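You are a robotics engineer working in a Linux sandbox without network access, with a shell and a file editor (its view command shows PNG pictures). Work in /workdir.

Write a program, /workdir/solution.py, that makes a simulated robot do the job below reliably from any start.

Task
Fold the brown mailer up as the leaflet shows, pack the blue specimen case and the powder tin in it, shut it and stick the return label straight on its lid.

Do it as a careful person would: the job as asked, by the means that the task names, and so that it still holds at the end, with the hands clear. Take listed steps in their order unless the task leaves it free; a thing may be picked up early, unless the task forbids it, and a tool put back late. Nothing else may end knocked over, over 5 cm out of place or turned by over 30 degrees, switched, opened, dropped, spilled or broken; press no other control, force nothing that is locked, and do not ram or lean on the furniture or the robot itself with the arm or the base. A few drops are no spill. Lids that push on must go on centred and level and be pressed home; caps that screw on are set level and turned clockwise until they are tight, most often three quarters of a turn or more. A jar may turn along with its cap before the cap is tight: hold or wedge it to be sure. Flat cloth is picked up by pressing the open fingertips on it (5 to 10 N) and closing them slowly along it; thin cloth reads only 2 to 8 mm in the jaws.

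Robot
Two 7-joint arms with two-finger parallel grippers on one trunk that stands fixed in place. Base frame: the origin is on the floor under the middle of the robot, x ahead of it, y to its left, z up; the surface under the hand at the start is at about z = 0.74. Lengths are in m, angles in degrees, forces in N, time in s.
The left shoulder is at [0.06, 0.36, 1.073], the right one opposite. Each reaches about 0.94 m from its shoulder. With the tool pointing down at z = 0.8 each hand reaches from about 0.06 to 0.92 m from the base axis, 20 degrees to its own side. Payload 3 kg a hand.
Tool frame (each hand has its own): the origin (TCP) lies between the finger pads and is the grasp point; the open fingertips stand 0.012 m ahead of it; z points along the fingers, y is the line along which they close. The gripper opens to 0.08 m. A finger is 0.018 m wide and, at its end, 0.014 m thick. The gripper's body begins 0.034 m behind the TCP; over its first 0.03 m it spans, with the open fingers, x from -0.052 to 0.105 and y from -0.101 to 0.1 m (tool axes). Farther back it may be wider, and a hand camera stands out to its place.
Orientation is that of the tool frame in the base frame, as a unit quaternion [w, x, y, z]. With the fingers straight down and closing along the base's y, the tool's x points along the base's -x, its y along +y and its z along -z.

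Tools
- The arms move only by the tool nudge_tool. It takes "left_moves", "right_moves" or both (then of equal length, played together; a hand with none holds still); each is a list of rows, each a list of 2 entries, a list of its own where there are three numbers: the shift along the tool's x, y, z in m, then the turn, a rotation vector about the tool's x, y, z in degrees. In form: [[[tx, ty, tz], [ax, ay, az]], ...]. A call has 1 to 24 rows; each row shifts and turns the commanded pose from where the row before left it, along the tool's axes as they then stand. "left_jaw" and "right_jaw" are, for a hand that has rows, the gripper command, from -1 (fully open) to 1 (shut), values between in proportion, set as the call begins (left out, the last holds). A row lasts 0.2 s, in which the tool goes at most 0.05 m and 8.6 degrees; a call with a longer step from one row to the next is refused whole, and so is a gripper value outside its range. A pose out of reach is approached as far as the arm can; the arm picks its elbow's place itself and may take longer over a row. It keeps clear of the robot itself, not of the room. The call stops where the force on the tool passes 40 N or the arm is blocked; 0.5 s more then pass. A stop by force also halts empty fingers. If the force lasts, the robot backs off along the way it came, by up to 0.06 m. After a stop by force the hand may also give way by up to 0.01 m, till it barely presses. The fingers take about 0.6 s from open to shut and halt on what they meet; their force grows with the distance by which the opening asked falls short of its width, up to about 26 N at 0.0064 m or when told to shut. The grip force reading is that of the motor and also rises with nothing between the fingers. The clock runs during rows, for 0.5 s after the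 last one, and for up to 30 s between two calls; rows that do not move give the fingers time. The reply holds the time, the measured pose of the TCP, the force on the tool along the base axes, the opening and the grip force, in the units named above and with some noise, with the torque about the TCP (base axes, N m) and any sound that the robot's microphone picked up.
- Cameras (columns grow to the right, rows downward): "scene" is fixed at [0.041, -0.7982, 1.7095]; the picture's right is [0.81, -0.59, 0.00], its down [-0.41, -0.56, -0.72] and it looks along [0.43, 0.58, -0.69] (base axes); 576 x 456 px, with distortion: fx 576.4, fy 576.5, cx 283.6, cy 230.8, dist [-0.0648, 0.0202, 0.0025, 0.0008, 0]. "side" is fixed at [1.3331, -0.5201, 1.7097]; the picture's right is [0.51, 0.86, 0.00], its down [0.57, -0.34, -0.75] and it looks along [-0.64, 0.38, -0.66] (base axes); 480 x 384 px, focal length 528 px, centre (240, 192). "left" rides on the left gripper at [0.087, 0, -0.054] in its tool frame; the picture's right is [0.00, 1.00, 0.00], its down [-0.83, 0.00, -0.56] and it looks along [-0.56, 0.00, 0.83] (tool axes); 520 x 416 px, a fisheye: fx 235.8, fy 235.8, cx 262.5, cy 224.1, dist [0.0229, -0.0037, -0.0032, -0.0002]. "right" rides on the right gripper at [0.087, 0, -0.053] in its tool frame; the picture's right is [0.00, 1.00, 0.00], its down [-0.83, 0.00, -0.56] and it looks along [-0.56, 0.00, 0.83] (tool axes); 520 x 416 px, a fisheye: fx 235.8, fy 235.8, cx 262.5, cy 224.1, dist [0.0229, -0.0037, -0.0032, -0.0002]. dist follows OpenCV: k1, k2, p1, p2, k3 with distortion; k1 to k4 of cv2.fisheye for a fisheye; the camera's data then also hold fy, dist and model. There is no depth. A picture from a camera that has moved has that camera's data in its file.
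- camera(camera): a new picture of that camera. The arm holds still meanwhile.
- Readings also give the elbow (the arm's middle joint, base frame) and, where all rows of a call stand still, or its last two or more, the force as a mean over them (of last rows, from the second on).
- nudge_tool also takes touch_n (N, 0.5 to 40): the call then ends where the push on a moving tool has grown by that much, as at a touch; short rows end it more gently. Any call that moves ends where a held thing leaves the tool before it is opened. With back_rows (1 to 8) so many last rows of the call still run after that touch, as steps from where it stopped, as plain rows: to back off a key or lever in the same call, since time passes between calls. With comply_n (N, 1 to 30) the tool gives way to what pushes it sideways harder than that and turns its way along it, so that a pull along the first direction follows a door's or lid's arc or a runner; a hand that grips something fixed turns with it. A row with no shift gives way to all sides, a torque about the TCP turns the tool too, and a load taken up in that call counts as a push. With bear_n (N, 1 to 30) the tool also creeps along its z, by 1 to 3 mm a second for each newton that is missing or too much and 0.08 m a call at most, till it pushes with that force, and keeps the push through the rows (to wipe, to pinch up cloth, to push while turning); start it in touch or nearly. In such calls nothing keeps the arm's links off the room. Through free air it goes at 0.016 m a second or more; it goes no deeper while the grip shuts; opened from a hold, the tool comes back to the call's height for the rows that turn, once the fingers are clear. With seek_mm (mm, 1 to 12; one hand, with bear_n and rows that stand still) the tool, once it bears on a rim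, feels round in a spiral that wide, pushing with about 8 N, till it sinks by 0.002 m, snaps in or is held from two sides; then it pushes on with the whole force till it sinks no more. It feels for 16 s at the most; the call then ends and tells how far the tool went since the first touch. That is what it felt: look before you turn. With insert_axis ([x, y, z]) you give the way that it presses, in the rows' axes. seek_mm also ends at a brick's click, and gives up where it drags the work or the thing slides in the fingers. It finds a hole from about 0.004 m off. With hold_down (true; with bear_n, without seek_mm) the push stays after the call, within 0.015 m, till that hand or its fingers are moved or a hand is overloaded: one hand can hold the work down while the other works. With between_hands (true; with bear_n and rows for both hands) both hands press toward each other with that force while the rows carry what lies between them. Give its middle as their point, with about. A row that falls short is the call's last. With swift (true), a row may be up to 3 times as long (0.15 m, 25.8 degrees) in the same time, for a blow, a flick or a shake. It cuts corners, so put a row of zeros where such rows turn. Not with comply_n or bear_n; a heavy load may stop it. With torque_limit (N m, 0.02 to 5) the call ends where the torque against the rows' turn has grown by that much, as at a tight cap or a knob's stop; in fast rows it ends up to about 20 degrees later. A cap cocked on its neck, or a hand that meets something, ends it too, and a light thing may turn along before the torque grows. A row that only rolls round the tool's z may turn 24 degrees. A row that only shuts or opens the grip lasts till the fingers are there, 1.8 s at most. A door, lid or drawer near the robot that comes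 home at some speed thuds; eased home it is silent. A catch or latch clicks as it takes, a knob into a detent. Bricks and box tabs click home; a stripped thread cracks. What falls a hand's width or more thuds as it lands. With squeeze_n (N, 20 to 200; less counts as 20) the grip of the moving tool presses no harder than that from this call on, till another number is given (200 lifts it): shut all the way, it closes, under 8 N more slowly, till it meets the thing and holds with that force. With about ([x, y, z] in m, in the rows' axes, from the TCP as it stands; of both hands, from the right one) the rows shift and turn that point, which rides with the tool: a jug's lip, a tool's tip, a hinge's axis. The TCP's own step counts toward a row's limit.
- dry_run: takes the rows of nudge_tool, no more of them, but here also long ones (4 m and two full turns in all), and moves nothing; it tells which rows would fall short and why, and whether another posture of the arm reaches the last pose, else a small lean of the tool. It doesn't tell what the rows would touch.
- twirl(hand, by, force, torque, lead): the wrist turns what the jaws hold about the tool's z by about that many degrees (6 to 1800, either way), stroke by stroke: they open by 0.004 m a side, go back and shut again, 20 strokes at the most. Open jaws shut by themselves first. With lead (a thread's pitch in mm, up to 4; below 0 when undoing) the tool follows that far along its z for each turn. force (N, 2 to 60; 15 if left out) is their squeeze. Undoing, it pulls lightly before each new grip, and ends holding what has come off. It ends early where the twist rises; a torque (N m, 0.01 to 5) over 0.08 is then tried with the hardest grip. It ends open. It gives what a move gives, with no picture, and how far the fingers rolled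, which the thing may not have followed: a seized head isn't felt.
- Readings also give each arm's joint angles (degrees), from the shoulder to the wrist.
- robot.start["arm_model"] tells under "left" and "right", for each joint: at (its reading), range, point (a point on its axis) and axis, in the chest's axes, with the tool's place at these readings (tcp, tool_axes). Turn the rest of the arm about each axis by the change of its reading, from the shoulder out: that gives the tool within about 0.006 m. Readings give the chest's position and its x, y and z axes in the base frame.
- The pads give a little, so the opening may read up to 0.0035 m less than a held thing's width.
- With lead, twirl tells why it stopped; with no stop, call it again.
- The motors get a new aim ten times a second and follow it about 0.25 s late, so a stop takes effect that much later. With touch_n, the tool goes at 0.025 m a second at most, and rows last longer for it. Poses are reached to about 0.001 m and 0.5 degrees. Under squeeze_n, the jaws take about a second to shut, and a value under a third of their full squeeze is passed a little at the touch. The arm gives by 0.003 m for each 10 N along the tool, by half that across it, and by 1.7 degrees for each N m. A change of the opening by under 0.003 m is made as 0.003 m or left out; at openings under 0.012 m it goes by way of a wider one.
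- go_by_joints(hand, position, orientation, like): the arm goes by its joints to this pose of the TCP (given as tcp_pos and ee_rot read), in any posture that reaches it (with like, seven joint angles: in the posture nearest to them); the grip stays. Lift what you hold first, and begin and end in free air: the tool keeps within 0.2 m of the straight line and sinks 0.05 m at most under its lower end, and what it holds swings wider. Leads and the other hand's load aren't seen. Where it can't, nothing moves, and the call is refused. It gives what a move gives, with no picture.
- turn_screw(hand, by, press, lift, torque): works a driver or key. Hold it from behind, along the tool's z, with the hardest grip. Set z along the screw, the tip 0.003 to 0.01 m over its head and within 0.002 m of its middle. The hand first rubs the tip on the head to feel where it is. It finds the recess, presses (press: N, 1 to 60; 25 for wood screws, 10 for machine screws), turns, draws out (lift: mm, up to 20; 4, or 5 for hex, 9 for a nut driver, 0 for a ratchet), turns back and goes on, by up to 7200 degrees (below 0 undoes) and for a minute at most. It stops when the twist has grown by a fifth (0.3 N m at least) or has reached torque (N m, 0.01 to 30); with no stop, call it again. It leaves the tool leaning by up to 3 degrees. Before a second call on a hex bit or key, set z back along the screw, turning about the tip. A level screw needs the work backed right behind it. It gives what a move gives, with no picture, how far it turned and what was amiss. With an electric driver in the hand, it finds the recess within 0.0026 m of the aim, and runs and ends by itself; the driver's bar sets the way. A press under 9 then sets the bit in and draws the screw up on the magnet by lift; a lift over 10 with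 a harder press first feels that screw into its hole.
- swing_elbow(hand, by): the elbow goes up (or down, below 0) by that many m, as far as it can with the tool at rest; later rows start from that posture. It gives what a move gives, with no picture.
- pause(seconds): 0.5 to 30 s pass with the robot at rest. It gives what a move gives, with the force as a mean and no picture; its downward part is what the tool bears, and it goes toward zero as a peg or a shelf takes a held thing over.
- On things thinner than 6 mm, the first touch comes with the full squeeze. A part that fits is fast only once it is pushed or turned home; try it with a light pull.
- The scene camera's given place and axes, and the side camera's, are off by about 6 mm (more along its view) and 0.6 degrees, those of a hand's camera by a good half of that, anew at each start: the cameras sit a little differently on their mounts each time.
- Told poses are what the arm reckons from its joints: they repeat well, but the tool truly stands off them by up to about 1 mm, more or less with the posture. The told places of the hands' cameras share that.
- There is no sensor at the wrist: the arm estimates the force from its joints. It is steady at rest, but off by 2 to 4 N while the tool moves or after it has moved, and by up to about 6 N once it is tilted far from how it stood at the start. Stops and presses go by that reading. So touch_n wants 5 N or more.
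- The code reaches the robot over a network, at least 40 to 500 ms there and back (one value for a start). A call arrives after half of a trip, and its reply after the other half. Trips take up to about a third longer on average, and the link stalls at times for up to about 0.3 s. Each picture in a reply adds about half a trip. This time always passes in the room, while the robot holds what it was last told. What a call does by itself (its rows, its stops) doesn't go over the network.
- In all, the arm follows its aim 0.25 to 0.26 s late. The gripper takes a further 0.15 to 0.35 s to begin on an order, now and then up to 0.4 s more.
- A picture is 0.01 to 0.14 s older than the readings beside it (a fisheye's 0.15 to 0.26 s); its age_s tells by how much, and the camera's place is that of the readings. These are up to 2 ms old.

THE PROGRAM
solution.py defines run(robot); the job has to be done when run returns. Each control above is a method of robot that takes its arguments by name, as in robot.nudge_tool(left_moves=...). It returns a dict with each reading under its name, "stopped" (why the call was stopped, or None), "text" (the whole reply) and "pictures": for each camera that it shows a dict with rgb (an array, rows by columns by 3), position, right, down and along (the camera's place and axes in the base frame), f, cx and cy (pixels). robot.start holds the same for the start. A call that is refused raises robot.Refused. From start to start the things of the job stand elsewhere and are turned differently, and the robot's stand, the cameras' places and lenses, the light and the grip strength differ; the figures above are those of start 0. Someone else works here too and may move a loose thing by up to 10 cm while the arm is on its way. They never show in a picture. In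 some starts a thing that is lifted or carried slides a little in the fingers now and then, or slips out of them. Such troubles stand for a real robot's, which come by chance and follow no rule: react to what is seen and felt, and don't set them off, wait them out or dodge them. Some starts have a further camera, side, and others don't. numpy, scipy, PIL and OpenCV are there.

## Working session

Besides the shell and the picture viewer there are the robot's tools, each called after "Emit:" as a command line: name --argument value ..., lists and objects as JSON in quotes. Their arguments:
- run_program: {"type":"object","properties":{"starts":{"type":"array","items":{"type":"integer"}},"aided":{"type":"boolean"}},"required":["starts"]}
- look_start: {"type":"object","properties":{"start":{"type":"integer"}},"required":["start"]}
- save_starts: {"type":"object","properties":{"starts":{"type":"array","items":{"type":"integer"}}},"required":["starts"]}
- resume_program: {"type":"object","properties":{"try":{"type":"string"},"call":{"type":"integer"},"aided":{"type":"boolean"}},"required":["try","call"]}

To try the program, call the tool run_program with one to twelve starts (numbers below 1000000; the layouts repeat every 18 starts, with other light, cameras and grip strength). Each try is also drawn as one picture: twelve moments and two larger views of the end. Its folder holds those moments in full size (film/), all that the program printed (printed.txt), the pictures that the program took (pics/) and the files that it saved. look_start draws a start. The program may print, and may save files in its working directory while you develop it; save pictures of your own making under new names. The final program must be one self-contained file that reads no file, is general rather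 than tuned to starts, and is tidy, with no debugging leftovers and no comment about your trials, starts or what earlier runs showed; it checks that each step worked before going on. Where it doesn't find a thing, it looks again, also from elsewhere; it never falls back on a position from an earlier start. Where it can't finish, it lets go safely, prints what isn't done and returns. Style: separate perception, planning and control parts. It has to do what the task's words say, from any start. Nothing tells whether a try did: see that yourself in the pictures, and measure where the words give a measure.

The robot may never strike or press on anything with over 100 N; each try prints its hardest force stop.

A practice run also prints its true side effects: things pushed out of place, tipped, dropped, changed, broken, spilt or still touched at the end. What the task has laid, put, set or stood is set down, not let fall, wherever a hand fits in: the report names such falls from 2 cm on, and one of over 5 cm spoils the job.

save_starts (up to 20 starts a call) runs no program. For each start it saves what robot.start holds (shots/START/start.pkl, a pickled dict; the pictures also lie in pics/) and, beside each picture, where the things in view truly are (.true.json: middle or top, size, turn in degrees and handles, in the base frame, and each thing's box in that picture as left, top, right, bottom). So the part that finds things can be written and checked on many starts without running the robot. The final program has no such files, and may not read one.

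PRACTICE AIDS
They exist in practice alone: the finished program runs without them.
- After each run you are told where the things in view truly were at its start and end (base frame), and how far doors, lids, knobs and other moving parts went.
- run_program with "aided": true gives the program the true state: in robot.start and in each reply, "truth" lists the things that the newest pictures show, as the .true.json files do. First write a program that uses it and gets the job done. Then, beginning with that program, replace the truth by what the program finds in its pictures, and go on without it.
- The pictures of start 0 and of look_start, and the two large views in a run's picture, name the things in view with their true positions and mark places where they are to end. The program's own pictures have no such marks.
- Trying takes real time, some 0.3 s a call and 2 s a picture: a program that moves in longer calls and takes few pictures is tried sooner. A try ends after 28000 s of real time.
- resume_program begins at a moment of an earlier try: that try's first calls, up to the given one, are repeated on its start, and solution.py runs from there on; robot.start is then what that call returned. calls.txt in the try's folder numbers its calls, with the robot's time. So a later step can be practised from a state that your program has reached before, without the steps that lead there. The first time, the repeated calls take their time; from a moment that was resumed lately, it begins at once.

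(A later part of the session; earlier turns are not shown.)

```bash
cd /workdir && cat dev/p_see.py; cat dev/aid.py; cat b.sh lt.sh
```

```text
# Perception

class View:
    """A hand camera's picture. `mount` is how far the camera sits off its told place and axes."""

    def __init__(self, picture, hand_pose, side, mount):
        self.picture, self.side, self.mount = picture, side, mount
        self.told = np.array(picture['position']), np.array([picture[key] for key in ('right', 'down', 'along')])
        self.colour = np.log(cv2.GaussianBlur(picture['rgb'].astype(np.float32), (0, 0), 0.8) + 10)
        rays = self.pixel_rays()
        self.clear = self.clear_of_hand(rays, *hand_pose)
        self.outside = self.card_distance(rays)

    def camera(self, mount=None):
        mount = self.mount if mount is None else mount
        place, axes = self.told
        return place + mount[:3] @ axes / 1000, cv2.Rodrigues(np.radians(mount[3:]))[0] @ axes

    def bent(self, angle):
        return angle * (1 + sum(k * angle ** (2 * n + 2) for n, k in enumerate(self.picture['dist'])))

    def project(self, points, mount=None):
        place, axes = self.camera(mount)
        x, y, z = np.moveaxis((points - place) @ axes.T, -1, 0)
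        radius = np.hypot(x, y) + 1e-9
        scale = self.bent(np.arctan2(radius, z)) / radius
        lens = self.picture
        return np.stack([lens['cx'] + lens['f'] * x * scale, lens['cy'] + lens['fy'] * y * scale], axis=-1)

    def pixel_rays(self):
        lens = self.picture
        rows, columns = np.indices(lens['rgb'].shape[:2])
        x, y = (columns - lens['cx']) / lens['f'], (rows - lens['cy']) / lens['fy']
        radius = np.hypot(x, y) + 1e-9
        angles = np.linspace(0, 1.3, 100)
        angle = np.interp(radius, self.bent(angles), angles)
        return np.dstack([x * np.sin(angle) / radius, y * np.sin(angle) / radius, np.cos(angle)]) @ self.told[1]

    def clear_of_hand(self, rays, tcp, tool):
        """The pixels inside the lens's circle that the open hand does not cover."""
        eye, along = (self.told[0] - tcp) @ tool * 1000, rays @ tool
        _, y, z = np.moveaxis(eye + along * ((12 - eye[0]) / np.minimum(along[..., :1], -1e-6)), -1, 0)
        covered = (z < -27) | ((z < 19) & (abs(y) > 24) & (abs(y) < 90))
        return ~covered & (rays @ self.told[1][2] > cos(61))

    def card_distance(self, rays):
        """For each pixel, how many pixels it lies outside the brown card; below 0 inside."""
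        red, green, blue = np.moveaxis(self.colour, -1, 0)
        brown = red - green - 0.15 * (green - blue)
        eye = self.told[0]
        x, y, _ = np.moveaxis(eye + rays * (TABLE - eye[2]) / np.minimum(rays[..., 2:], -1e-6), -1, 0)
        table = self.clear & (x > 0.38) & (x < 0.8) & (abs(y) < 0.6)
        table &= green > np.percentile(green[table], 80) - 0.4
        brown -= np.percentile(brown[table], 25)
        card = cv2.resize(brown, None, fx=2, fy=2, interpolation=cv2.INTER_LINEAR) > 0.052
        card = cv2.morphologyEx(card.astype(np.uint8), cv2.MORPH_CLOSE, np.ones((3, 3), np.uint8))
        card = cv2.morphologyEx(card, cv2.MORPH_OPEN, cv2.getStructuringElement(cv2.MORPH_ELLIPSE, (9, 9)))
        outside, inside = (cv2.distanceTransform(mask, cv2.DIST_L2, 5) for mask in (1 - card, card))
        return cv2.resize((outside - inside + card - 0.5) / 2, None, fx=0.5, fy=0.5, interpolation=cv2.INTER_AREA)

    def sees(self, points):
        columns, rows = np.moveaxis(self.project(points), -1, 0)
        return ndimage.map_coordinates(self.clear, [rows, columns], order=0)

    def off_card(self, points, mount=None):
        columns, rows = np.moveaxis(self.project(points, mount), -1, 0)
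        return ndimage.map_coordinates(self.outside, [rows, columns], order=1, mode='nearest')

    def colours(self, points):
        return cv2.remap(self.colour, self.project(points).astype(np.float32), None, cv2.INTER_LINEAR)


def grid(frame, u_range, v_range, step):
    """Points over a frame's plane, as a picture whose rows run along u and columns along v."""
    u, v = np.meshgrid(np.arange(*u_range, step), np.arange(*v_range, step), indexing='ij')
    return frame.points(np.dstack([u, v, 0 * u]))


def best_match(field, templates):
    """(score, row, column, key) of the template's middle where it suits the field best."""
    results = []
    for key, template in templates.items():
        rows, columns = (size // 2 for size in template.shape[:2])
        padded = cv2.copyMakeBorder(field.astype(np.float32), rows, rows, columns, columns, cv2.BORDER_CONSTANT)
        _, score, _, (column, row) = cv2.minMaxLoc(cv2.matchTemplate(padded, template.astype(np.float32), cv2.TM_CCORR))
        results.append((score, row, column, key))
    return max(results)


def search_blank(views):
    """The rough state of the flat blank, wherever it lies within reach."""
    step, reach = 5, 60
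    u_range, v_range = (250, 830), (-500, 560)
    points = grid(Frame(0, 0, z=2), u_range, v_range, step)
    field = np.clip(sum(np.where(view.sees(points), -np.sign(view.off_card(points)), 0) for view in views), -1, 1)
    templates = {}
    for yaw in range(-90, 91, 3):
        shape = np.zeros((2 * reach + 1, 2 * reach + 1), np.uint8)
        for corners in mailer_corners({'x': 0, 'y': 0, 'yaw': yaw}):
            cv2.fillConvexPoly(shape, np.int32(np.round(corners[::2, 1::-1] * 1000 / step + reach)), 1)
        templates[yaw] = (2.0 * shape - cv2.dilate(shape, np.ones((11, 11), np.uint8))) / shape.sum()
    _, row, column, yaw = best_match(field, templates)
    return {'x': u_range[0] + step * row, 'y': v_range[0] + step * column, 'yaw': yaw}


def silhouette(view, corners):
    """Points on the visible outline of the panels, as weights on all their corners."""
    eye = view.camera()[0]
    everything = np.vstack(corners)
    ahead = everything.mean(axis=0) - eye
    axes = Rotation.align_vectors([(0, 0, 1)], [ahead])[0].as_matrix()
    seen = (everything - eye) @ axes.T
    flat = seen[:, :2] / np.maximum(seen[:, 2:], 0.01)
    hulls, weights, probes, first = [], [], [], 0
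    for panel in corners:
        ring = first + cv2.convexHull(flat[first:first + len(panel)].astype(np.float32), returnPoints=False)[:, 0]
        first += len(panel)
        along = flat[np.roll(ring, -1)] - flat[ring]
        outward = along[:, ::-1] * (1, -1) / (np.linalg.norm(along, axis=1, keepdims=True) + 1e-12)
        hulls.append((outward, np.sum(outward * flat[ring], axis=1)))
        for a, b, normal in zip(ring, np.roll(ring, -1), outward):
            count = round(np.linalg.norm(flat[a] - flat[b]) / 0.022)
            for t in (np.arange(count) + 0.5) / max(count, 1):
                weight = np.zeros(len(everything))
                weight[[a, b]] = 1 - t, t
                point = weight @ seen
                weights.append(weight)
                probes.append([point[:2] / point[2] + normal * out for out in (0.002, 0.016)])
    weights, probes = np.array(weights), np.array(probes)
    hidden = np.any([np.all(probes @ outward.T < offset, axis=-1) for outward, offset in hulls], axis=(0, 2))
    return weights[~hidden & view.sees(weights @ everything)]


def outline_cost(views, state):
    corners = mailer_corners(state)
    misses = np.concatenate([view.off_card(silhouette(view, corners) @ np.vstack(corners)) for view in views])
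    return np.mean(np.minimum(abs(misses), 12))


def fit_mailer(views, guess, spread, calibrate=False):
    """Fits the mailer's outline to the card in the views.

    `spread` names what may change, with the size of its doubt. With `calibrate` the cameras' mounts are fitted too.
    Gives the state and the share of the outline that lies on an edge of the card.
    """
    names = list(spread)
    sides = sorted({view.side for view in views}) if calibrate else []
    prior = np.array([guess.get(name, 0) for name in names] + [0] * 6 * len(sides) + [0], float)
    doubt = np.array([spread[name] for name in names] + [3, 3, 6, 0.4, 0.4, 0.4] * len(sides) + [0.3], float)

    def unpacked(values):
        return {**guess, **dict(zip(names, values))}, dict(zip(sides, values[len(names):-1].reshape(-1, 6)))

    def misses(values, outlines):
        state, mounts = unpacked(values)
        corners = np.vstack(mailer_corners(state))
        return np.concatenate([view.off_card(outline @ corners, mounts.get(view.side))
                               for view, outline in zip(views, outlines)]) - values[-1]

    values = prior.copy()
    for scale in (10, 6, 3, 2, 1, 0.7):
        corners = mailer_corners(unpacked(values)[0])
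        outlines = [silhouette(view, corners) for view in views]
        for _ in range(3):
            miss = misses(values, outlines)
            slopes = np.column_stack([(misses(values + nudge, outlines) - miss) / 0.05 for nudge in np.diag(doubt * 0.05)])
            weighted = slopes.T * 0.3 / (scale ** 2 + miss ** 2)
            values -= doubt * np.linalg.solve(weighted @ slopes + np.eye(len(values)), weighted @ miss + (values - prior) / doubt)
    return *unpacked(values), np.mean(abs(misses(values, outlines)) < 1.5)


def find_table_edge(views):
    """A frame on the table's near edge, with u pointing onto the table; None if the edge is not in view."""
    marks = []
    for view in views:
        points = grid(ROOM, (220, 480), (-500, 500), 2)
        light = cv2.blur(view.colours(points)[..., 0], (5, 1))
        steps = np.where(view.sees(points[2:]) & view.sees(points[:-2]), light[2:] - light[:-2], 0)
        marks += [ROOM.local(points[row + 1, column])[:2] for column, row in enumerate(steps.argmax(axis=0))
                  if steps[row, column] > 0.12]
    x, y = np.reshape(marks, (-1, 2)).T
    lines = [(abs(x - slope * y - offset) < 3) for slope in np.arange(-0.2, 0.2, 0.01) for offset in range(220, 480, 2)]
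    on_line = max(lines, key=np.count_nonzero)
    if np.count_nonzero(on_line) < 100:
        return None
    slope, offset = np.polyfit(y[on_line], x[on_line], 1)
    return Frame(offset, 0, -math.degrees(math.atan(slope)))


def edge_directions(view, points):
    """How each edge runs in the picture at these points, as a doubled angle, so that light and shade don't matter."""
    colours = view.colours(points)
    green = colours[..., 1:2]
    colours = cv2.GaussianBlur(np.dstack([green, 1.5 * (colours[..., 2:] - green)]), (0, 0), 0.8)
    rise = np.gradient(colours, axis=0) + 1j * np.gradient(colours, axis=1)
    doubled = np.sum(rise ** 2, axis=2) / (np.sum(abs(rise) ** 2, axis=2) + 0.012 ** 2) * view.sees(points)
    return np.dstack([doubled.real, doubled.imag])


def outline_template(outline, yaw, step):
    corners = np.array(outline) @ turn('z', yaw)[:2, :2].T / step
    reach = int(abs(corners).max()) + 3
    template = np.zeros((2 * reach + 1, 2 * reach + 1), complex)
    count = 0
    for a, b in zip(corners, np.roll(corners, -1, axis=0)):
        along = complex(*(b - a))
        for place in np.linspace(a, b, round(3 * abs(along)), endpoint=False) + reach:
            (row, column), (down, right) = place.astype(int), place % 1
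            template[row:row + 2, column:column + 2] -= np.outer((1 - down, down), (1 - right, right)) * (along / abs(along)) ** 2
            count += 1
    return np.dstack([template.real, template.imag]) / count


def find_outline(views, outline, plane, u_range, v_range, yaws, step=1.0):
    """(score, u, v, yaw) of a flat outline in the plane of a frame; the score is 1 if all of it shows clearly."""
    margin = np.linalg.norm(outline, axis=1).max() + 4
    u_range, v_range = ((low - margin, high + margin) for low, high in (u_range, v_range))
    points = grid(plane, u_range, v_range, step)
    templates = {yaw: outline_template(outline, yaw, step) for yaw in yaws}
    score, row, column, yaw = max(best_match(edge_directions(view, points), templates) for view in views)
    return score, u_range[0] + step * row, v_range[0] + step * column, yaw


def find_thing(views, name, around, reach):
    """The frame of the case, the tin or the label within `reach` (along x, y) of a place; None if it doesn't show."""
    outline, height, yaws = THINGS[name]
    plane = Frame(*around, z=height)
    score, u, v, yaw = find_outline(views, outline, plane, *[(-r, r) for r in reach], yaws, 2)
    fine = np.arange(-3, 4) + yaw if len(yaws) > 1 else yaws
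    _, u, v, yaw = find_outline(views, outline, plane, (u - 4, u + 4), (v - 4, v + 4), fine)
    return Frame(around[0] + u, around[1] + v, yaw) if score > 0.6 else None


import pickle as _pk, time as _time
def _names(T):
    return {t['name'].replace('brown mailer ','').replace('lid wing','wing').replace('tuck flap','flap'):t for t in T}
def _tstate(T):
    T=_names(T); S={k:t['now'] for k,t in T.items() if 'now' in t}
    m=T.get('brown mailer'); l=T.get('left outer wall'); r=T.get('right outer wall')
    if m: S.update(x=m['centre'][0]*1e3,y=m['centre'][1]*1e3,yaw=m['yaw']+90,tilt=m['tilt'])
    if l and r:
        d=np.array(l['pivot'])-r['pivot']; c=(np.array(l['pivot'])+r['pivot'])*500; S.update(yaw=np.degrees(np.arctan2(-d[0],d[1])),x=(c[0]*2+S.get('x',c[0]))/3,y=(c[1]*2+S.get('y',c[1]))/3)
    return S,T
_short=lambda k:''.join(w[0] for w in k.split())
def _mark(self,tag,**kw):
    r=self.rig.robot
    if type(r).__name__=='Sim':
        r.report(tag)
        for k in VIEWS: r.shot(tag,**{**k,**kw})
    else:
        L=self.rig.last; S,T=_tstate(L.get('truth',[]))
        print('%-8s t%.0f c%d'%(tag,L['clock'],_N[0]),'%.0f %.0f %.1f'%tuple(S.get(k,0) for k in ('x','y','yaw')),'tilt',S.get('tilt'),' '.join('%s=%.0f'%(_short(k),a) for k,a in S.items() if k in PANELS and abs(a)>2.5),'F',*[np.round(h.force).astype(int) for h in (self.left,self.right)],'w %.1f %.1f'%(self.left.width,self.right.width),'z %.1f %.1f'%tuple(ROOM.local(h.tip)[2] for h in (self.left,self.right)),*['%s %s %s %s'%(k[-5:],np.round(self.box.local(T[k]['centre'])),T[k]['yaw'],T[k]['tilt']) for k in ('return label','blue specimen case','powder tin') if k in T and abs(self.box.local(T[k]['centre'])[1])<130])
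_K=[0]; _N=[0]
def _seen(self,tag,views,guess,q):
    S,T=_tstate(self.rig.last.get('truth',[])); _K[0]+=1
    if type(self.rig.robot).__name__!='Sim':
        _pk.dump(dict(tag=tag,views=[(v.picture,v.pose,v.side,v.mount.copy()) for v in views],guess=guess,state=dict(self.state),truth=S,things=T,site=self.site and (self.site.x,self.site.y)),open('look%02d.pkl'%_K[0],'wb'))
    if guess is not None:
        print(' SEEN %d %s q=%.2f'%(_K[0],tag,q),'err %.1f %.1f %.1f'%tuple(self.state[k]-S.get(k,self.state[k]) for k in ('x','y','yaw')),' '.join('%s=%.0f/%.0f'%(_short(k),a,S.get(k,-99)) for k,a in self.state.items() if k in PANELS))
        if tag=='survey': print('  mounts',[np.round(h.mount,1).tolist() for h in (self.left,self.right)])
    elif tag in self.things and self.things[tag]:
        t=[t for k,t in T.items() if k.endswith(tag)]; f=self.things[tag]
        if t: print(' SEEN %d %s err %.1f %.1f yaw %.0f/%.0f'%(_K[0],tag,f.x-t[0]['centre'][0]*1e3,f.y-t[0]['centre'][1]*1e3,f.yaw,t[0]['yaw']))
VIEWS=[]
Job.mark=_mark; Job.seen=_seen
_vi=View.__init__
def _vi2(self,picture,pose,*a): _vi(self,picture,pose,*a); self.pose=pose
View.__init__=_vi2
_call=Rig.call
def _call2(self,tool,**k):
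    _N[0]+=1; r=_call(self,tool,**k)
    for l in r['text'].split('\n'):
        if l.strip() and not l.startswith(('left_','right_','left joints','right joints','taken','clock','chest','stopped','picture','Picture')): print('   *',tool[:5],l[:170])
    if r['stopped'] and 'as much as' not in r['stopped']: print('   STOP',r['stopped'][:170])
    return r
Rig.call=_call2
ALL="survey;take_front_wall;back_wall;front_wall;hold_front(-1);ears(1);tuck(1);let_go(-1);hold_front(1);ears(-1);tuck(-1);lift_side(-1,8);let_go(1);hold_front(-1,0,35,50,2);brace;let_go(-1);roll_side(-1);unbrace;hold_front(-1,35,60,53,2);lift_side(1,0);roll_side(1);let_go(-1);pack('case',29);pack('tin',-29);locate(1);hold_side(1);wing(-1);leave(1);flap;wing(1);leave(1);locate(1);hold_side(1);leave(-1);shut;leave(1);take_label;stick_label;rub_label".split(';')
def _steps(txt):
    out=[]
    for s in txt.split(';'):
        if re.fullmatch(r'\d*:\d*',s): a,b=s.split(':'); out+=list(enumerate(ALL))[int(a or 0):int(b or 99)]
        else: out.append((-1,s))
    return out
def _dump(j):
    f=lambda a:a and (round(a.x,1),round(a.y,1),round(float(a.yaw),1))
    return repr(dict(state={k:round(float(v),1) for k,v in j.state.items()},things={k:f(v) for k,v in j.things.items()},site=f(j.site),edge=f(j.edge),mounts=[np.round(h.mount,2).tolist() for h in (j.left,j.right)],loaded=[h.loaded for h in (j.left,j.right)],n=_N[0])).replace('np.float64','').replace('np.int64','')
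def _undump(j,D):
    j.state=D['state']; j.things={k:Frame(*v) for k,v in D['things'].items()}; j.site=Frame(*D['site']); j.edge=Frame(*D['edge']); _N[0]=D['n']
    for h,m,l in zip((j.left,j.right),D['mounts'],D['loaded']): h.mount[:]=m; h.loaded=l
#!/bin/bash
# b.sh 'a:b;step' [RUN STEP] : aided build; with RUN STEP the job state after that step of that run is restored (prints the call to resume from)
cd /workdir
D=None
if [ -n "$2" ]; then D=$(grep "^$3 " runs/$2*/states.txt | tail -1 | cut -d' ' -f2-); echo "$D" | grep -o "'n': [0-9]*"; fi
(cat dev/p_geo.py dev/p_see.py dev/p_ctl.py dev/p_job.py dev/aid.py dev/exp.py; cat <<EOT


def run(robot):
    j=Job(robot); D=$D
    if D: _undump(j,D)
    try:
        for i,s in _steps("""$1"""):
            print('==',i,s)
            if '=' in s and '(' not in s.split('=')[0]: exec(s)
            else: eval('j.'+s+('' if '(' in s else '()'))
            open('states.txt','a').write('%d %s\n'%(i,_dump(j)))
    except Trouble as e:
        j.mark('trouble'); print('TROUBLE',e,j.rig.last['left_joint angles'],j.rig.last['right_joint angles'])
EOT
) > solution.py
#!/bin/bash
cd /workdir; python3 dev/lt.py "$@" 2>&1 | cut -c1-210
```

```bash
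cd /workdir && cat dev/sim.py dev/lt.py dev/kin.py dev/pv.py dev/c2.py dev/mont.py
```

```text
"""Local stand-in for the robot: my own rough model of mailer and hands."""
import os,warnings; os.environ['MUJOCO_GL']='disable'
import numpy as np, mujoco, cv2, copy, pickle
from scipy.spatial.transform import Rotation as Rot
from kin import Arm,S as S0
import geo
def mir(P,su=1,sv=1): return [(su*u,sv*v) for u,v in P]
EAR=[(55.5,85),(113.5,85),(111.5,108),(99,132),(60,132),(55.5,128)]
WING=[(118,76.8),(120,88),(126,100),(136,112),(149,123),(161,131),(191,131),(208,76.8)]
PAN={'base':(None,None,None,[(-51.5,-88.3),(51.5,-88.3),(51.5,88.3),(-51.5,88.3)],0),
 'front wall':('base',(-51.5,0),(0,1),[(-51.5,-85),(-114.3,-85),(-114.3,85),(-51.5,85)],170),
 'back wall':('base',(51.5,0),(0,-1),[(51.5,-85),(114.3,-85),(114.3,85),(51.5,85)],170),
 'lid':('back wall',(114.3,0),(0,-1),[(114.3,-77.5),(214.3,-77.5),(214.3,77.5),(114.3,77.5)],155),
 'tuck flap':('lid',(214.3,0),(0,-1),[(214.3,-71),(255,-71),(268,-58),(268,58),(255,71),(214.3,71)],142)}
for n,s in (('left',1),('right',-1)):
    PAN[n+' front ear']=('front wall',(-84,85*s),(s,0),mir(EAR,-1,s),58)
    PAN[n+' back ear']=('back wall',(84,85*s),(s,0),mir(EAR,1,s),58)
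    PAN[n+' lid wing']=('lid',(163,76.8*s),(s,0),mir(WING,1,s),90)
    PAN[n+' outer wall']=('base',(0,88.3*s),(s,0),mir([(-53,88.3),(53,88.3),(53,151.4),(-53,151.4)],1,s),106)
    PAN[n+' wall top']=(n+' outer wall',(0,151.4*s),(s,0),mir([(-49,151.4),(49,151.4),(49,158.1),(-49,158.1)],1,s),98)
    PAN[n+' inner wall']=(n+' wall top',(0,158.1*s),(s,0),mir([(-49,158.1),(49,158.1),(46.5,219.2),(-46.5,219.2)],1,s),98)
def f(*a): return ' '.join('%.6g'%x for x in a)
DOWN=np.array([[-1.,0,0],[0,1,0],[0,0,-1]])
class Refused(Exception): pass
class Sim:
    Refused=Refused
    def __init__(s,x=.535,y=-.007,yaw=-3,keep=.56,k=.16,gam=1,edge=.365,mu=.65,mut=.45,feeder=(.574,-.346,4),case=(.519,.277,-102),tin=(.634,.325),log=True,seed=0,noise=.0004):
        s.keep=keep; s.log=log; s.rng=np.random.default_rng(seed); s.noise=noise; s.edge=edge
        A='';
        def body(n):
            nonlocal A
            par,piv,ax,P,L=PAN[n]; P=np.array(P)/1e3
            A+=f'<mesh name="{n}" vertex="{f(*[c for u,v in P for z in (-.0015,.0015) for c in (u,v,z)])}"/>'
            if par is None: t=f'<body name="{n}" pos="{f(x,y,.7415)}" euler="0 0 {yaw}"><freejoint/>'
            else:
                kk=k*(L/170)**gam
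                t=f'<body name="{n}"><joint name="{n}" pos="{f(piv[0]/1e3,piv[1]/1e3,0)}" axis="{f(*ax,0)}" stiffness="{kk}" damping="{kk*.02}" frictionloss="{kk*.04}" armature="2e-5" range="-70 175" solreflimit=".004 1" solimplimit=".99 .999 .001"/>'
            t+=f'<geom name="{n}" type="mesh" mesh="{n}" density="170" friction=".62" rgba=".75 .58 .36 1"/>'
            if 'inner' in n: t+=f'<site name="{n}" pos="{f(0,.2192*np.sign(P[0,1]),0)}"/>'
            if par is None: t+=''.join(f'<site name="slot {m}" pos="{f(0,.0816*q,.0019)}"/>' for m,q in (('left',1),('right',-1)))
            return t+''.join(body(c) for c in PAN if PAN[c][0]==n)+'</body>'
        B=body('base'); H=''; E=''; U=''
        def box(n,a,b,c,col='.9 .9 .9 1',ex=''): return f'<geom name="{n}" type="box" pos="{f(*[(p[0]+p[1])/2e3 for p in (a,b,c)])}" size="{f(*[abs(p[0]-p[1])/2e3 for p in (a,b,c)])}" rgba="{col}" {ex}/>'
        def hull(n,secs):
            nonlocal A
            A+=f'<mesh name="{n}" vertex="{f(*[c/1e3 for z,x0,x1,y0,y1 in secs for xx in (x0,x1) for yy in (y0,y1) for c in (xx,yy,z)])}"/>'
        hull('hb',[(-34,-19,19,-100,100),(-50,-26,26,-102,102),(-100,-31,31,-100,100),(-110,-31,31,-45,45)])
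        hull('f1',[(12.2,-8,8,2,13),(11.2,-9,9,2,14),(-36,-10.5,10.5,3,26)]); hull('f-1',[(12.2,-8,8,-2,-13),(11.2,-9,9,-2,-14),(-36,-10.5,10.5,-3,-26)])
        for h,col in (('left','.6 .8 1 1'),('right','.7 .8 .7 1')):
            ex='mass="0" friction=".4"'
            H+=f'<body name="{h}" gravcomp="1"><inertial pos="0 0 0" mass="3" diaginertia=".02 .02 .02"/>'+''.join(f'<joint name="{h}{i}" type="slide" axis="{a}" damping="250"/>' for i,a in enumerate(('1 0 0','0 1 0','0 0 1')))+f'<joint name="{h}r" type="ball" damping="1.6"/>'
            H+=f'<geom name="{h} body" type="mesh" mesh="hb" rgba="{col}" {ex}/>'+box(h+' block',(-53,-25),(-17,17),(-45,-83),'.2 .2 .2 1',ex)+box(h+' cam',(80,114),(-15,15),(-50,-83),'.3 .3 .3 1',ex)+box(h+' bracket',(25,90),(-12,12),(-68,-83),'.3 .3 .3 1',ex)
            H+=f'<geom name="{h} link7" type="cylinder" size=".045 .04" pos="0 0 -.15" rgba="{col}" {ex}/><geom name="{h} link6" type="cylinder" size=".055 .06" pos="0 0 -.25" rgba="{col}" {ex}/>'
            for q in (1,-1):
                H+=f'<body name="{h} f{q}" gravcomp="1"><joint name="{h} f{q}" type="slide" axis="0 {q} 0" range="0 .04" damping="60" armature=".2"/><geom name="{h} finger{q}" type="mesh" mesh="f{q}" mass=".05" friction="{mu}" rgba=".35 .35 .4 1"/>'+''.join(f'<geom name="{h} finger{q}#{a}{c}" type="sphere" size=".002" pos="{a*.007} {q*.002} {.002+c*.008}" mass="0" friction="{mu}" rgba=".3 .3 .3 1"/>' for a in (-1,0,1) for c in (-1,0,1))+'</body>'
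            H+='</body>'; E+=f'<joint joint1="{h} f1" joint2="{h} f-1" solref=".004 1" solimp=".99 .999 .001"/><connect name="tab {h}" site1="{h} inner wall" site2="slot {h}" active="false" solref=".01 1"/>'
            U+=f'<exclude body1="{h} f1" body2="{h} f-1"/><exclude body1="{h} outer wall" body2="{h} inner wall"/>'
        xml=f'''<mujoco><option timestep=".001" integrator="implicitfast" cone="elliptic" impratio="10" noslip_iterations="3"><flag multiccd="enable"/></option>
<default><geom solref=".004 1" solimp=".98 .998 .0005"/></default><asset>{A}</asset><worldbody>
{box('table',(edge*1e3,1300),(-900,900),(700,740),'.8 .79 .68 1',f'friction="{mut}" priority="1"')}
<geom name="feeder" type="box" size=".059 .06 .0375" pos="{f(feeder[0],feeder[1],.7775)}" euler="0 0 {feeder[2]}" rgba=".25 .25 .3 1"/>
<geom name="label" type="box" size=".04 .03 .0003" pos="{f(feeder[0]-.043*np.cos(np.radians(feeder[2])),feeder[1]-.043*np.sin(np.radians(feeder[2])),.8155)}" euler="0 0 {feeder[2]}" rgba="1 1 1 1" contype="0" conaffinity="0"/>
<geom name="leaflet" type="box" size=".002 .21 .15" pos="{edge+.52} {y} .876" euler="0 25 0" rgba="1 1 1 1"/>
<body name="blue specimen case" pos="{f(case[0],case[1],.749)}" euler="0 0 {case[2]}"><freejoint/><geom name="case" type="box" size=".038 .024 .009" mass=".04" friction=".45" rgba=".1 .3 .9 1"/></body>
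<body name="powder tin" pos="{f(tin[0],tin[1],.749)}"><freejoint/><geom name="tin" type="cylinder" size=".0245 .009" mass=".04" friction=".45" rgba=".5 .5 .52 1"/></body>
{B}{H}</worldbody><equality>{E}</equality><contact>{U}</contact></mujoco>'''
        s.m=m=mujoco.MjModel.from_xml_string(xml); s.d=d=mujoco.MjData(m)
        s.J=[n for n in PAN if n!='base']; s.qa=np.array([m.joint(n).qposadr[0] for n in s.J])
        s.keep=np.array([keep*(.94 if n=='back wall' else 1) for n in s.J])
        s.h={}; s.rest=np.zeros(len(s.J))
        for h,p in (('left',(.5916,.3554,1.0518)),('right',(.516,-.1548,1.0747))):
            j=m.joint(h+'0'); o=dict(q=j.qposadr[0],v=j.dofadr[0],p=np.array(p),R=DOWN.copy(),w=.08,wc=.08,F=np.zeros(3),hold=None,sq=26.)
            d.qpos[o['q']:o['q']+3]=p; d.qpos[o['q']+3:o['q']+7]=[0,0,1,0]; d.qpos[o['q']+7:o['q']+9]=.04; s.h[h]=o
        s.gn=[m.geom(i).name for i in range(m.ngeom)]; s.hits={}; s.frames=[]; s.calls=0; s.sound=''
        s.arm={h:Arm(h) for h in s.h}; s.near={}
        for h in s.h: s.h[h]['j']=s.arm[h].at.copy()
        mujoco.mj_forward(m,d); s.start=s.reply(None); s.start['pictures']={h:s.picture(h) for h in s.h}
    def picture(s,h):
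        p,R=s.pose(h); c=dict(S0['pictures'][h]); c.update(position=p+R@(.087,0,-.054),right=R[:,1],down=R@(-.827,0,-.562),along=R@(-.562,0,.827))
        jj,ii=np.meshgrid(np.arange(520),np.arange(416)); true=dict(c,position=p+R@(.089,-.002,-.050))
        D=geo.rays(true,np.c_[jj.ravel(),ii.ravel()]); o=true['position']; Z=np.full(len(D),9.); im=np.full((len(D),3),.25)
        if not hasattr(s,'H'): s.hulls()
        for i,(V,T,N) in enumerate(s.H):
            if '#' in s.gn[i] or s.gn[i] in (h+' cam',h+' bracket',h+' link7',h+' link6'): continue
            Q=s.d.geom_xmat[i].reshape(3,3); W=V@Q.T+s.d.geom_xpos[i]-o; N=np.unique(np.round(N,5),axis=0)@Q.T; off=(W@N.T).max(0)
            cc=W.mean(0); r=np.linalg.norm(W-cc,axis=1).max(); L=np.linalg.norm(cc); k=np.nonzero(D@cc>np.sqrt(L*L-r*r))[0] if L>r else np.arange(len(D))
            dn=D[k]@N.T; t=off/np.where(abs(dn)<1e-9,1e-9,dn); t0=np.where(dn<0,t,-9); a=t0.argmax(1); t0=t0.max(1); ok=(t0<np.where(dn>=0,t,9).min(1))&(t0>0)&(t0<Z[k])
            Z[k[ok]]=t0[ok]; im[k[ok]]=s.m.geom_rgba[i,:3]*(.62+.38*(N[a[ok]]@(-.4,-.3,.85)))[:,None]
        im=cv2.GaussianBlur(im.reshape(416,520,3),(0,0),.8)*255; c['rgb']=(im+s.rng.normal(0,1.5,im.shape)).clip(0,255).astype(np.uint8); return c
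    def kin(s):
        for h,o in s.h.items():
            o['j'],e,P=s.arm[h].ik(o['p'],o['R'],o['j'],it=4,null=.06); o['P']=P
            if e>2: o['j'],e,P=s.arm[h].ik(o['p'],o['R'],o['j'],it=25,null=.1)
            if e>2 and e>s.near.get(h+' IK',(0,))[0]: s.near[h+' IK']=(round(e),np.round(o['j']).astype(int).tolist())
        g=lambda n:s.m.geom(n).id
        for h in s.h:
            for a in ('body','block','cam','finger1','finger-1','link7','link6'):
                for b in ('feeder','label','leaflet','case','tin','table'):
                    if 'finger' in a and b=='table': continue
                    dist=mujoco.mj_geomDistance(s.m,s.d,g(h+' '+a),g(b),.012,None) or 1
                    if dist<.012: k=h[0]+a[:6]+'~'+b; s.near[k]=min(s.near.get(k,99),round(dist*1e3))
    def state(s): return pickle.dumps((s.d.qpos.copy(),s.d.qvel.copy(),s.rest.copy(),s.d.eq_active.copy(),s.h,s.d.time))
    def restore(s,b):
        s.d.qpos[:],s.d.qvel[:],s.rest[:],s.d.eq_active[:],s.h,s.d.time=pickle.loads(b); mujoco.mj_forward(s.m,s.d); s.start=s.reply(None)
    def pose(s,h):
        o=s.h[h]; R=np.zeros(9); mujoco.mju_quat2Mat(R,s.d.qpos[o['q']+3:o['q']+7]); return s.d.qpos[o['q']:o['q']+3].copy(),R.reshape(3,3)
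    def tick(s,vel={}):
        m,d=s.m,s.d; dt=.004
        for h,o in s.h.items():
            v,w=vel.get(h,(np.zeros(3),np.zeros(3)))
            if o['hold'] is not None and h not in vel:
                ax,n=o['hold']; v=ax*np.clip((n+o['F']@ax)*.002,-.01,.01)
            o['p']=o['p']+v*dt
            if w.any():
                q=np.zeros(4); a=np.linalg.norm(w); mujoco.mju_axisAngle2Quat(q,w/a,a*dt); Q=np.zeros(9); mujoco.mju_quat2Mat(Q,q); o['R']=Q.reshape(3,3)@o['R']
            p,R=s.pose(h); e=o['p']-p; z=R[:,2]; F=6600*e-3300*z*(z@e); D=R.T@o['R']; r=.5*np.array([D[2,1]-D[1,2],D[0,2]-D[2,0],D[1,0]-D[0,1]])
            d.qfrc_applied[o['v']:o['v']+3]=F+250*v; d.qfrc_applied[o['v']+3:o['v']+6]=34*r+1.6*(R.T@w)
            o['F']=.8*o['F']+.2*d.qfrc_constraint[o['v']:o['v']+3]
            o['wc']+=np.clip(o['w']-o['wc'],-.13*dt,.13*dt)
            d.qfrc_applied[o['v']+6:o['v']+8]=np.clip((o['wc']-d.qpos[o['q']+7]-d.qpos[o['q']+8])*4000,-o['sq'],26)
        q=d.qpos[s.qa]; s.rest=np.minimum(np.maximum(s.rest,np.minimum(q-.227,np.where(q>0,s.keep*q,9))),q+.4)
        e=q-s.rest; m.qpos_spring[s.qa]=q-np.where(e>.227,.227+.04*(e-.227),e)
        mujoco.mj_step(m,d,4)
    def watch(s):
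        m,d=s.m,s.d; F=np.zeros(6); acc={}
        for i in range(d.ncon):
            a,b=sorted((s.gn[d.contact.geom1[i]].split('#')[0],s.gn[d.contact.geom2[i]].split('#')[0]))
            if any(k in a+b for k in ('body','block','cam','bracket','link','finger','feeder','leaflet')):
                mujoco.mj_contactForce(m,d,i,F); k=(a+'~'+b).replace('finger-1','f').replace('finger1','f'); acc[k]=acc.get(k,0)+F[0]
        for k,v in acc.items(): s.hits[k]=max(s.hits.get(k,0),v)
        for h in s.h:
            e=m.equality('tab '+h).id
            if not d.eq_active[e] and np.linalg.norm(d.site(h+' inner wall').xpos-d.site('slot '+h).xpos)<.002: d.eq_active[e]=1; s.sound='heard: click'
    def idle(s,t):
        for i in range(int(t/.02)):
            for j in range(5): s.tick()
            s.watch()
    def nudge_tool(s,left_moves=None,right_moves=None,left_jaw=None,right_jaw=None,touch_n=None,bear_n=None,hold_down=False,insert_axis=None,squeeze_n=None,**kw):
        assert not kw,kw
        mv={h:r for h,r in (('left',left_moves),('right',right_moves)) if r}; stop=None; n=len(list(mv.values())[0]); assert n<=24
        for h,j in (('left',left_jaw),('right',right_jaw)):
            if h in mv:
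                s.h[h]['hold']=None
                if j is not None: s.h[h]['w']=.04*(1-j) if j<1 else -.01
                if squeeze_n: s.h[h]['sq']=min(26,squeeze_n)
        F0={h:s.h[h]['F'].copy() for h in mv}; goal={h:(s.h[h]['p'].copy(),s.h[h]['R'].copy()) for h in mv}
        for i in range(n):
            vel={}; T=.2
            for h in mv:
                t,r=np.array(mv[h][i][0],float),np.array(mv[h][i][1],float)
                if np.linalg.norm(t)>.05 or (np.linalg.norm(r)>8.6 and (r[0] or r[1] or abs(r[2])>24)): raise Refused('long row')
                if touch_n: T=max(T,np.ceil(np.linalg.norm(t)/.025/.02)*.02)
                vel[h]=(s.h[h]['R']@t,s.h[h]['R']@np.radians(r))
            for k in range(int(round(T/.02))):
                V={h:(v/T,w/T) for h,(v,w) in vel.items()}
                if bear_n:
                    for h in mv:
                        o=s.h[h]; ax=o['R']@np.array(insert_axis if insert_axis is not None else (0,0,1.)); miss=bear_n+o['F']@ax
                        V[h]=(V[h][0]+ax*np.clip(miss*.002,-.03,.03),V[h][1])
                for j in range(5): s.tick(V)
                s.watch()
                for h,o in s.h.items():
                    if np.linalg.norm(o['F'])>40: stop=f'stopped in row {i+1} ({h} hand): the force on the tool passed its limit at {np.linalg.norm(o["F"]):.0f} N'
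                    elif touch_n and h in mv and np.linalg.norm(o['F']-F0[h])>touch_n: stop=f'stopped in row {i+1} ({h} hand): the force on the tool changed by as much as was asked'
                if stop: break
            s.kin()
            if stop:
                for h in mv: s.h[h]['p'],s.h[h]['R']=s.pose(h)
                break
        if hold_down and not stop:
            for h in mv: o=s.h[h]; o['hold']=(o['R']@np.array(insert_axis if insert_axis is not None else (0,0,1.)),bear_n)
        s.idle(.5); return s.reply(stop)
    def pause(s,seconds): s.idle(min(seconds,1)); return s.reply(None)
    def camera(s,camera): r=s.reply(None); r['pictures']={camera:s.picture(camera)}; return r
    def truth(s):
        d=s.d; T=[]
        for n,name in (('base','brown mailer'),('blue specimen case',)*2,('powder tin',)*2):
            b=d.body(n); R=b.xmat.reshape(3,3); T.append(dict(name=name,centre=b.xpos.round(4).tolist(),yaw=round(np.degrees(np.arctan2(-R[1,1],-R[0,1])),1) if n=='base' else round(np.degrees(np.arctan2(R[1,0],R[0,0]))),tilt=round(np.degrees(np.arccos(min(1,R[2,2]))),1)))
        for n,q in zip(s.J,s.qa):
            b=d.body(n); R=b.xmat.reshape(3,3); T.append(dict(name='brown mailer '+n,now=round(np.degrees(d.qpos[q]),1),pivot=d.joint(n).xanchor.tolist(),axis=d.joint(n).xaxis.tolist()))
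        return T
    def reply(s,stop):
        r=dict(stopped=stop,text=s.sound,clock=s.d.time,pictures={},truth=s.truth()); s.sound=''; s.calls+=1
        for h,o in s.h.items():
            p,R=s.pose(h); r[h+'_tcp_pos']=p.tolist(); r[h+'_ee_rot']=s.d.qpos[o['q']+3:o['q']+7].tolist(); r[h+'_ft_force']=o['F'].round(1).tolist()
            r[h+'_gripper_width']=round(float(s.d.qpos[o['q']+7]+s.d.qpos[o['q']+8]),4); r[h+'_grasp_force']=-s.d.qfrc_applied[o['v']+6]
        return r
    def gap(s):
        a=[i for i,n in enumerate(s.gn) if '#' not in n and n.startswith('left') and not n[5:] in [k[5:] for k in PAN]]; b=[i for i,n in enumerate(s.gn) if '#' not in n and n.startswith('right') and not n[6:] in [k[6:] for k in PAN]]
        return min(mujoco.mj_geomDistance(s.m,s.d,i,j,.3,None) or 1 for i in a for j in b)
    def report(s,tag=''):
        T=s.truth(); short=lambda k:''.join(w[0] for w in k.split()[2:])
        print('%-10s t%.0f'%(tag,s.d.time),np.round(T[0]['centre'],3),T[0]['yaw'],'tilt',T[0]['tilt'],' '.join('%s=%.0f'%(short(t['name']),t['now']) for t in T[3:] if abs(t['now'])>2.5 and not (s.d.eq_active.all() and abs(t['now']-90)<4 and ('wall' in t['name'] or 'ear' in t['name']))),'gap%.0f'%(s.gap()*1e3))
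        if s.hits: print('      ',', '.join('%s %.1f'%(k.replace('left','L').replace('right','R'),v) for k,v in s.hits.items() if v>.05))
        if s.near: print('       NEAR',s.near)
        s.hits={}; s.near={}
    def hulls(s):
        from scipy.spatial import ConvexHull
        m=s.m; s.H=[]
        for i in range(m.ngeom):
            z=m.geom_size[i]; t=m.geom_type[i]
            if t==7: k=m.geom_dataid[i]; V=m.mesh_vert[m.mesh_vertadr[k]:m.mesh_vertadr[k]+m.mesh_vertnum[k]].astype(float)
            elif t in (6,2): z=z if t==6 else z[0]; V=np.array([[x,y,w] for x in (-1,1) for y in (-1,1) for w in (-1,1)])*z
            elif t==6: V=np.array([[x,y,w] for x in (-1,1) for y in (-1,1) for w in (-1,1)])*z
            else: V=np.array([[z[0]*np.cos(a),z[0]*np.sin(a),w*z[1]] for a in np.arange(12)*np.pi/6 for w in (-1,1)])
            c=ConvexHull(V); s.H.append((V,c.simplices,c.equations[:,:3]))
    def shot(s,tag='',az=-130,el=25,size=.5,at=None,W=320,H=260,hide=('leaflet',)):
        m,d=s.m,s.d; at=d.body('base').xpos+[.02,0,.07] if at is None else np.array(at); a,e=np.radians([az,el])
        n=np.array([np.cos(a)*np.cos(e),np.sin(a)*np.cos(e),np.sin(e)]); r=np.cross([0,0,1],n); r/=np.linalg.norm(r); u=np.cross(n,r)
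        if not hasattr(s,'H'): s.hulls()
        Z=np.full((H,W),-9.); g=np.full((H,W),-1); im=np.full((H,W,3),.3); A=np.array([r*W/size,-u*W/size,n]); jj,ii=np.meshgrid(np.arange(W),np.arange(H)); L=np.array([-.4,-.3,.85])
        for i,(V,T,N) in enumerate(s.H):
            if '#' in s.gn[i] or s.gn[i] in hide or (s.gn[i]=='feeder' and el<15): continue
            R=d.geom_xmat[i].reshape(3,3); P=(V@R.T+d.geom_xpos[i]-at)@A.T+[W/2,H/2,0]; N=N@R.T
            for t,nn in zip(T,N):
                if nn@n<1e-3: continue
                Q=P[t]; k=np.zeros((H,W),np.uint8); cv2.fillConvexPoly(k,np.round(Q[:,:2]*16).astype(np.int32),1,8,4); k=k>0
                try: c=np.linalg.solve(np.c_[Q[:,:2],np.ones(3)],Q[:,2])
                except Exception: continue
                z=np.clip(c[0]*jj[k]+c[1]*ii[k]+c[2],Q[:,2].min(),Q[:,2].max()); w=z>Z[k]; y,x=ii[k][w],jj[k][w]
                Z[y,x]=z[w]; g[y,x]=i; im[y,x]=m.geom_rgba[i,:3]*(.62+.38*(nn@L))
        ed=(g!=np.roll(g,1,0))|(g!=np.roll(g,1,1)); im[ed]*=.45; im=(im*255).clip(0,255).astype(np.uint8)
        cv2.putText(im,tag,(3,12),0,.45,(255,60,60),1); s.frames.append(im)
    def film(s,path='v/a.png',cols=4):
        F=s.frames; F=F+[F[0]*0]*(-len(F)%cols); cv2.imwrite(path,np.vstack([np.hstack(F[i:i+cols]) for i in range(0,len(F),cols)])[:,:,::-1])
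"""local test: python3 dev/lt.py LAYOUT FROM|- 'a:b;step' [views] [k=v ...]   (state saved under each step's index)"""
import sys,time,traceback,pickle; sys.path.insert(0,'dev')
from sim import Sim
from c2 import truth
for n in ('p_geo','p_see','p_ctl','p_job','aid','exp'): exec(compile(open('dev/%s.py'%n).read(),n,'exec'))
n=int(sys.argv[1]); T=truth(n); E=[370,420,370,370,420,370,420,420,370,420,370,470,370,370,370,370,370,370][n]; m=T['brown mailer']; L=T['return label']; a=L['yaw']+90; c=T['blue specimen case']
kw=dict(x=m['centre'][0],y=m['centre'][1],yaw=m['yaw']+90,edge=(E-3)/1e3,feeder=(L['centre'][0]+.043*cos(a),L['centre'][1]+.043*sin(a),a),case=(*c['centre'][:2],c['yaw']),tin=T['powder tin']['centre'][:2]); kw.update({a.split('=')[0]:eval(a.split('=')[1]) for a in sys.argv[5:]})
r=Sim(**kw); tag='L%d'%n+''.join(sys.argv[5:])
if len(sys.argv)>4: VIEWS[:]=[dict(az=v[0],el=v[1],size=v[2] if len(v)>2 else .5) for v in eval(sys.argv[4])]
if sys.argv[2]!='-': b,D=pickle.load(open('st/'+tag+'_'+sys.argv[2],'rb')); r.restore(b)
j=Job(r)
if sys.argv[2]!='-':
    _undump(j,eval(D))
    for h in r.h: H=j.rig.hand[1 if h=='left' else -1]; H.aim=(r.h[h]['p'].copy(),r.h[h]['R'].copy())
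try:
    for i,s in _steps(sys.argv[3]):
        print('==',i,s); eval('j.'+s+('' if '(' in s else '()')); pickle.dump((r.state(),_dump(j)),open('st/%s_%d'%(tag,i),'wb'))
except Trouble as e: print('TROUBLE',e); j.mark('trouble')
if r.frames: r.film()
import numpy as np,pickle
from scipy.spatial.transform import Rotation as Rot
S=pickle.load(open('/workdir/shots/0/start.pkl','rb')); AM=S['arm_model']
class Arm:
    def __init__(s,n):
        a=AM[n]; s.at=np.array(a['at'],float); s.ax=np.array(a['axis'],float); s.ax/=np.linalg.norm(s.ax,axis=1)[:,None]; s.pt=np.array(a['point'])+[0,0,1.0732]; s.rg=np.array(a['range'],float)
        s.tcp=np.array(a['tcp'])+[0,0,1.0732]; s.R=np.array(a['tool_axes'])
        s.R=Rot.from_matrix(s.R).as_matrix()
    def fk(s,q):
        R=np.eye(3); t=np.zeros(3); P=[];A=[]
        for i in range(7):
            P.append(R@s.pt[i]+t); A.append(R@s.ax[i])
            Q=Rot.from_rotvec(s.ax[i]*np.radians(q[i]-s.at[i])).as_matrix()
            t=t+R@(s.pt[i]-Q@s.pt[i]); R=R@Q
        return R@s.tcp+t,R@s.R,np.array(P),np.array(A)
    def ik(s,p,R,q,it=60,null=.05):
        q=np.array(q,float)
        for _ in range(it):
            p0,R0,P,A=s.fk(q); e=np.r_[p-p0,.3*Rot.from_matrix(R@R0.T).as_rotvec()]
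            J=np.vstack([np.cross(A,p0-P).T,.3*A.T])
            mid=s.rg.mean(1); half=(s.rg[:,1]-s.rg[:,0])/2; x=(q-mid)/half
            Jp=J.T@np.linalg.inv(J@J.T+1e-5*np.eye(6))
            d=Jp@e+(np.eye(7)-Jp@J)@(-null*x**5)
            d*=min(1,.2/np.abs(d).max()); q=np.clip(q+np.degrees(d),s.rg[:,0],s.rg[:,1])
        p0,R0,P,A=s.fk(q)
        return q,np.linalg.norm(p-p0)*1e3+np.degrees(Rot.from_matrix(R@R0.T).magnitude()),P
if __name__=='__main__':
    print(AM['right'])
import sys,time,pickle,json,glob; sys.path.insert(0,'/workdir/dev')
for n in ('p_geo','p_see'): exec(compile(open('/workdir/dev/%s.py'%n).read(),n,'exec'))
from c2 import truth
def hp(S,h):
    w,x,y,z=S[h+'_ee_rot']; return np.array(S[h+'_tcp_pos']),Rotation.from_quat([x,y,z,w]).as_matrix()
def start_views(s):
    S=pickle.load(open(f'/workdir/shots/{s}/start.pkl','rb'))
    return [View(S['pictures'][n],hp(S,n),k,np.zeros(6)) for k,n in SIDES.items()]
def draw(view,state=None,tag='',k=1,crop=None):
    im=view.picture['rgb'].copy(); im[~view.clear]//=2; im=cv2.resize(im,None,fx=k,fy=k,interpolation=cv2.INTER_CUBIC)
    o=cv2.resize(view.outside,None,fx=k,fy=k); e=(o<0)&(cv2.dilate(o,np.ones((2,2)))>0); im[e]=(0,0,255)
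    if state:
        C=mailer_corners(state); P=silhouette(view,C)@np.vstack(C); uv=view.project(P)
        for p,m in zip(uv,view.off_card(P)): cv2.circle(im,tuple(np.int32((p+.5)*k-.5+.5)),1,(0,255,0) if abs(m)<1.5 else (255,0,0),-1)
        if crop:
            c=np.clip((uv.min(0)+uv.max(0))/2,crop/2,np.array([520,416])-crop/2); x,y=np.int32((c-crop/2)*k); im=im[y:y+int(crop*k),x:x+int(crop*k)].copy()
    cv2.putText(im,tag,(3,14),0,.5,(255,255,0),1); return im
def sheet(F,cols,path='/workdir/v/a.png'):
    h,w=F[0].shape[:2]; F=[cv2.resize(f,(w,h)) for f in F]; F=F+[F[0]*0]*(-len(F)%cols); cv2.imwrite(path,np.vstack([np.hstack(F[i:i+cols]) for i in range(0,len(F),cols)])[:,:,::-1])
import sys; sys.path.insert(0,'dev')
from geo import *
import glob
def truth(s):
    T={}
    for f in glob.glob(f'shots/{s}/pics/*.true.json'): T.update({t['name']:t for t in json.load(open(f))['things']})
    return T
if __name__=='__main__':
  for s in range(18):
    S=pickle.load(open(f'shots/{s}/start.pkl','rb')); T=truth(s); out=''
    for h in ('left','right'):
        p=S['pictures'][h]; im=cv2.GaussianBlur(p['rgb'].astype(np.float32),(0,0),1)
        def col(P):
            uv=project(p,P).astype(np.float32).reshape(1,-1,2); return cv2.remap(im,uv[...,0],uv[...,1],1)[0]
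        m=T['brown mailer']; a=np.radians(m['yaw']+90); R=np.array([[np.cos(a),np.sin(a),0],[-np.sin(a),np.cos(a),0],[0,0,1]])
        f=lambda c:(np.median(c[:,1]),np.median(np.log((c[:,0]+10)/(c[:,1]+10))),np.median(np.log((c[:,1]+10)/(c[:,2]+10))))
        sg=1 if h=='left' else -1
        card=col(np.array([[u,v*sg,0] for u in (-30,0,30) for v in (40,120,180)])@R/1e3+m['centre'])
        tab=col(np.array([[u,v*sg,0] for u in (80,100,120) for v in (160,180,200)])@R/1e3+m['centre'])
        c,t=f(card),f(tab); out+='%s table %3.0f %.2f %.2f card %3.0f %+.3f %+.2f'%(h[0],*t,c[0],c[1]-t[1],c[2]-t[2])
        if h=='left':
            k=f(col(np.array([[.02*np.cos(b),.02*np.sin(b),.009] for b in range(7)])+T['powder tin']['centre'])); out+=' tin %3.0f %+.2f %+.2f | '%(k[0],k[1]-t[1],k[2]-t[2])
        else:
            L=T['return label']; a=np.radians(L['yaw']+90); R=np.array([[np.cos(a),np.sin(a),0],[-np.sin(a),np.cos(a),0],[0,0,1]])
            k=f(col(np.array([[u,v,0] for u in (-10,0,10,20,30) for v in (-26,26)])@R/1e3+L['centre'])); d=f(col(np.array([[u,v,0] for u in (50,60,70) for v in (-26,26)])@R/1e3+L['centre']))
            out+=' label %3.0f %+.2f feeder %3.0f %+.2f'%(k[0],k[2]-t[2],d[0],d[2]-t[2])
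    print('%2d'%s,out, T['leaflet']['centre'] if 'leaflet' in T else '')
import sys,cv2,numpy as np
# mont.py cols scale files[:x0,y0,x1,y1]
cols=int(sys.argv[1]); W=int(sys.argv[2]); F=[]
for a in sys.argv[3:]:
    p,*c=a.split(':'); im=cv2.imread(p)
    if c: x0,y0,x1,y1=map(int,c[0].split(',')); im=im[y0:y1,x0:x1]
    im=cv2.resize(im,(W,int(W*.8)),interpolation=cv2.INTER_CUBIC); cv2.putText(im,p.split('/')[-1][:-4],(3,14),0,.5,(0,0,255),1); F.append(im)
F+=[F[0]*0]*(-len(F)%cols); cv2.imwrite('v/a.png',np.vstack([np.hstack(F[i:i+cols]) for i in range(0,len(F),cols)]))
```

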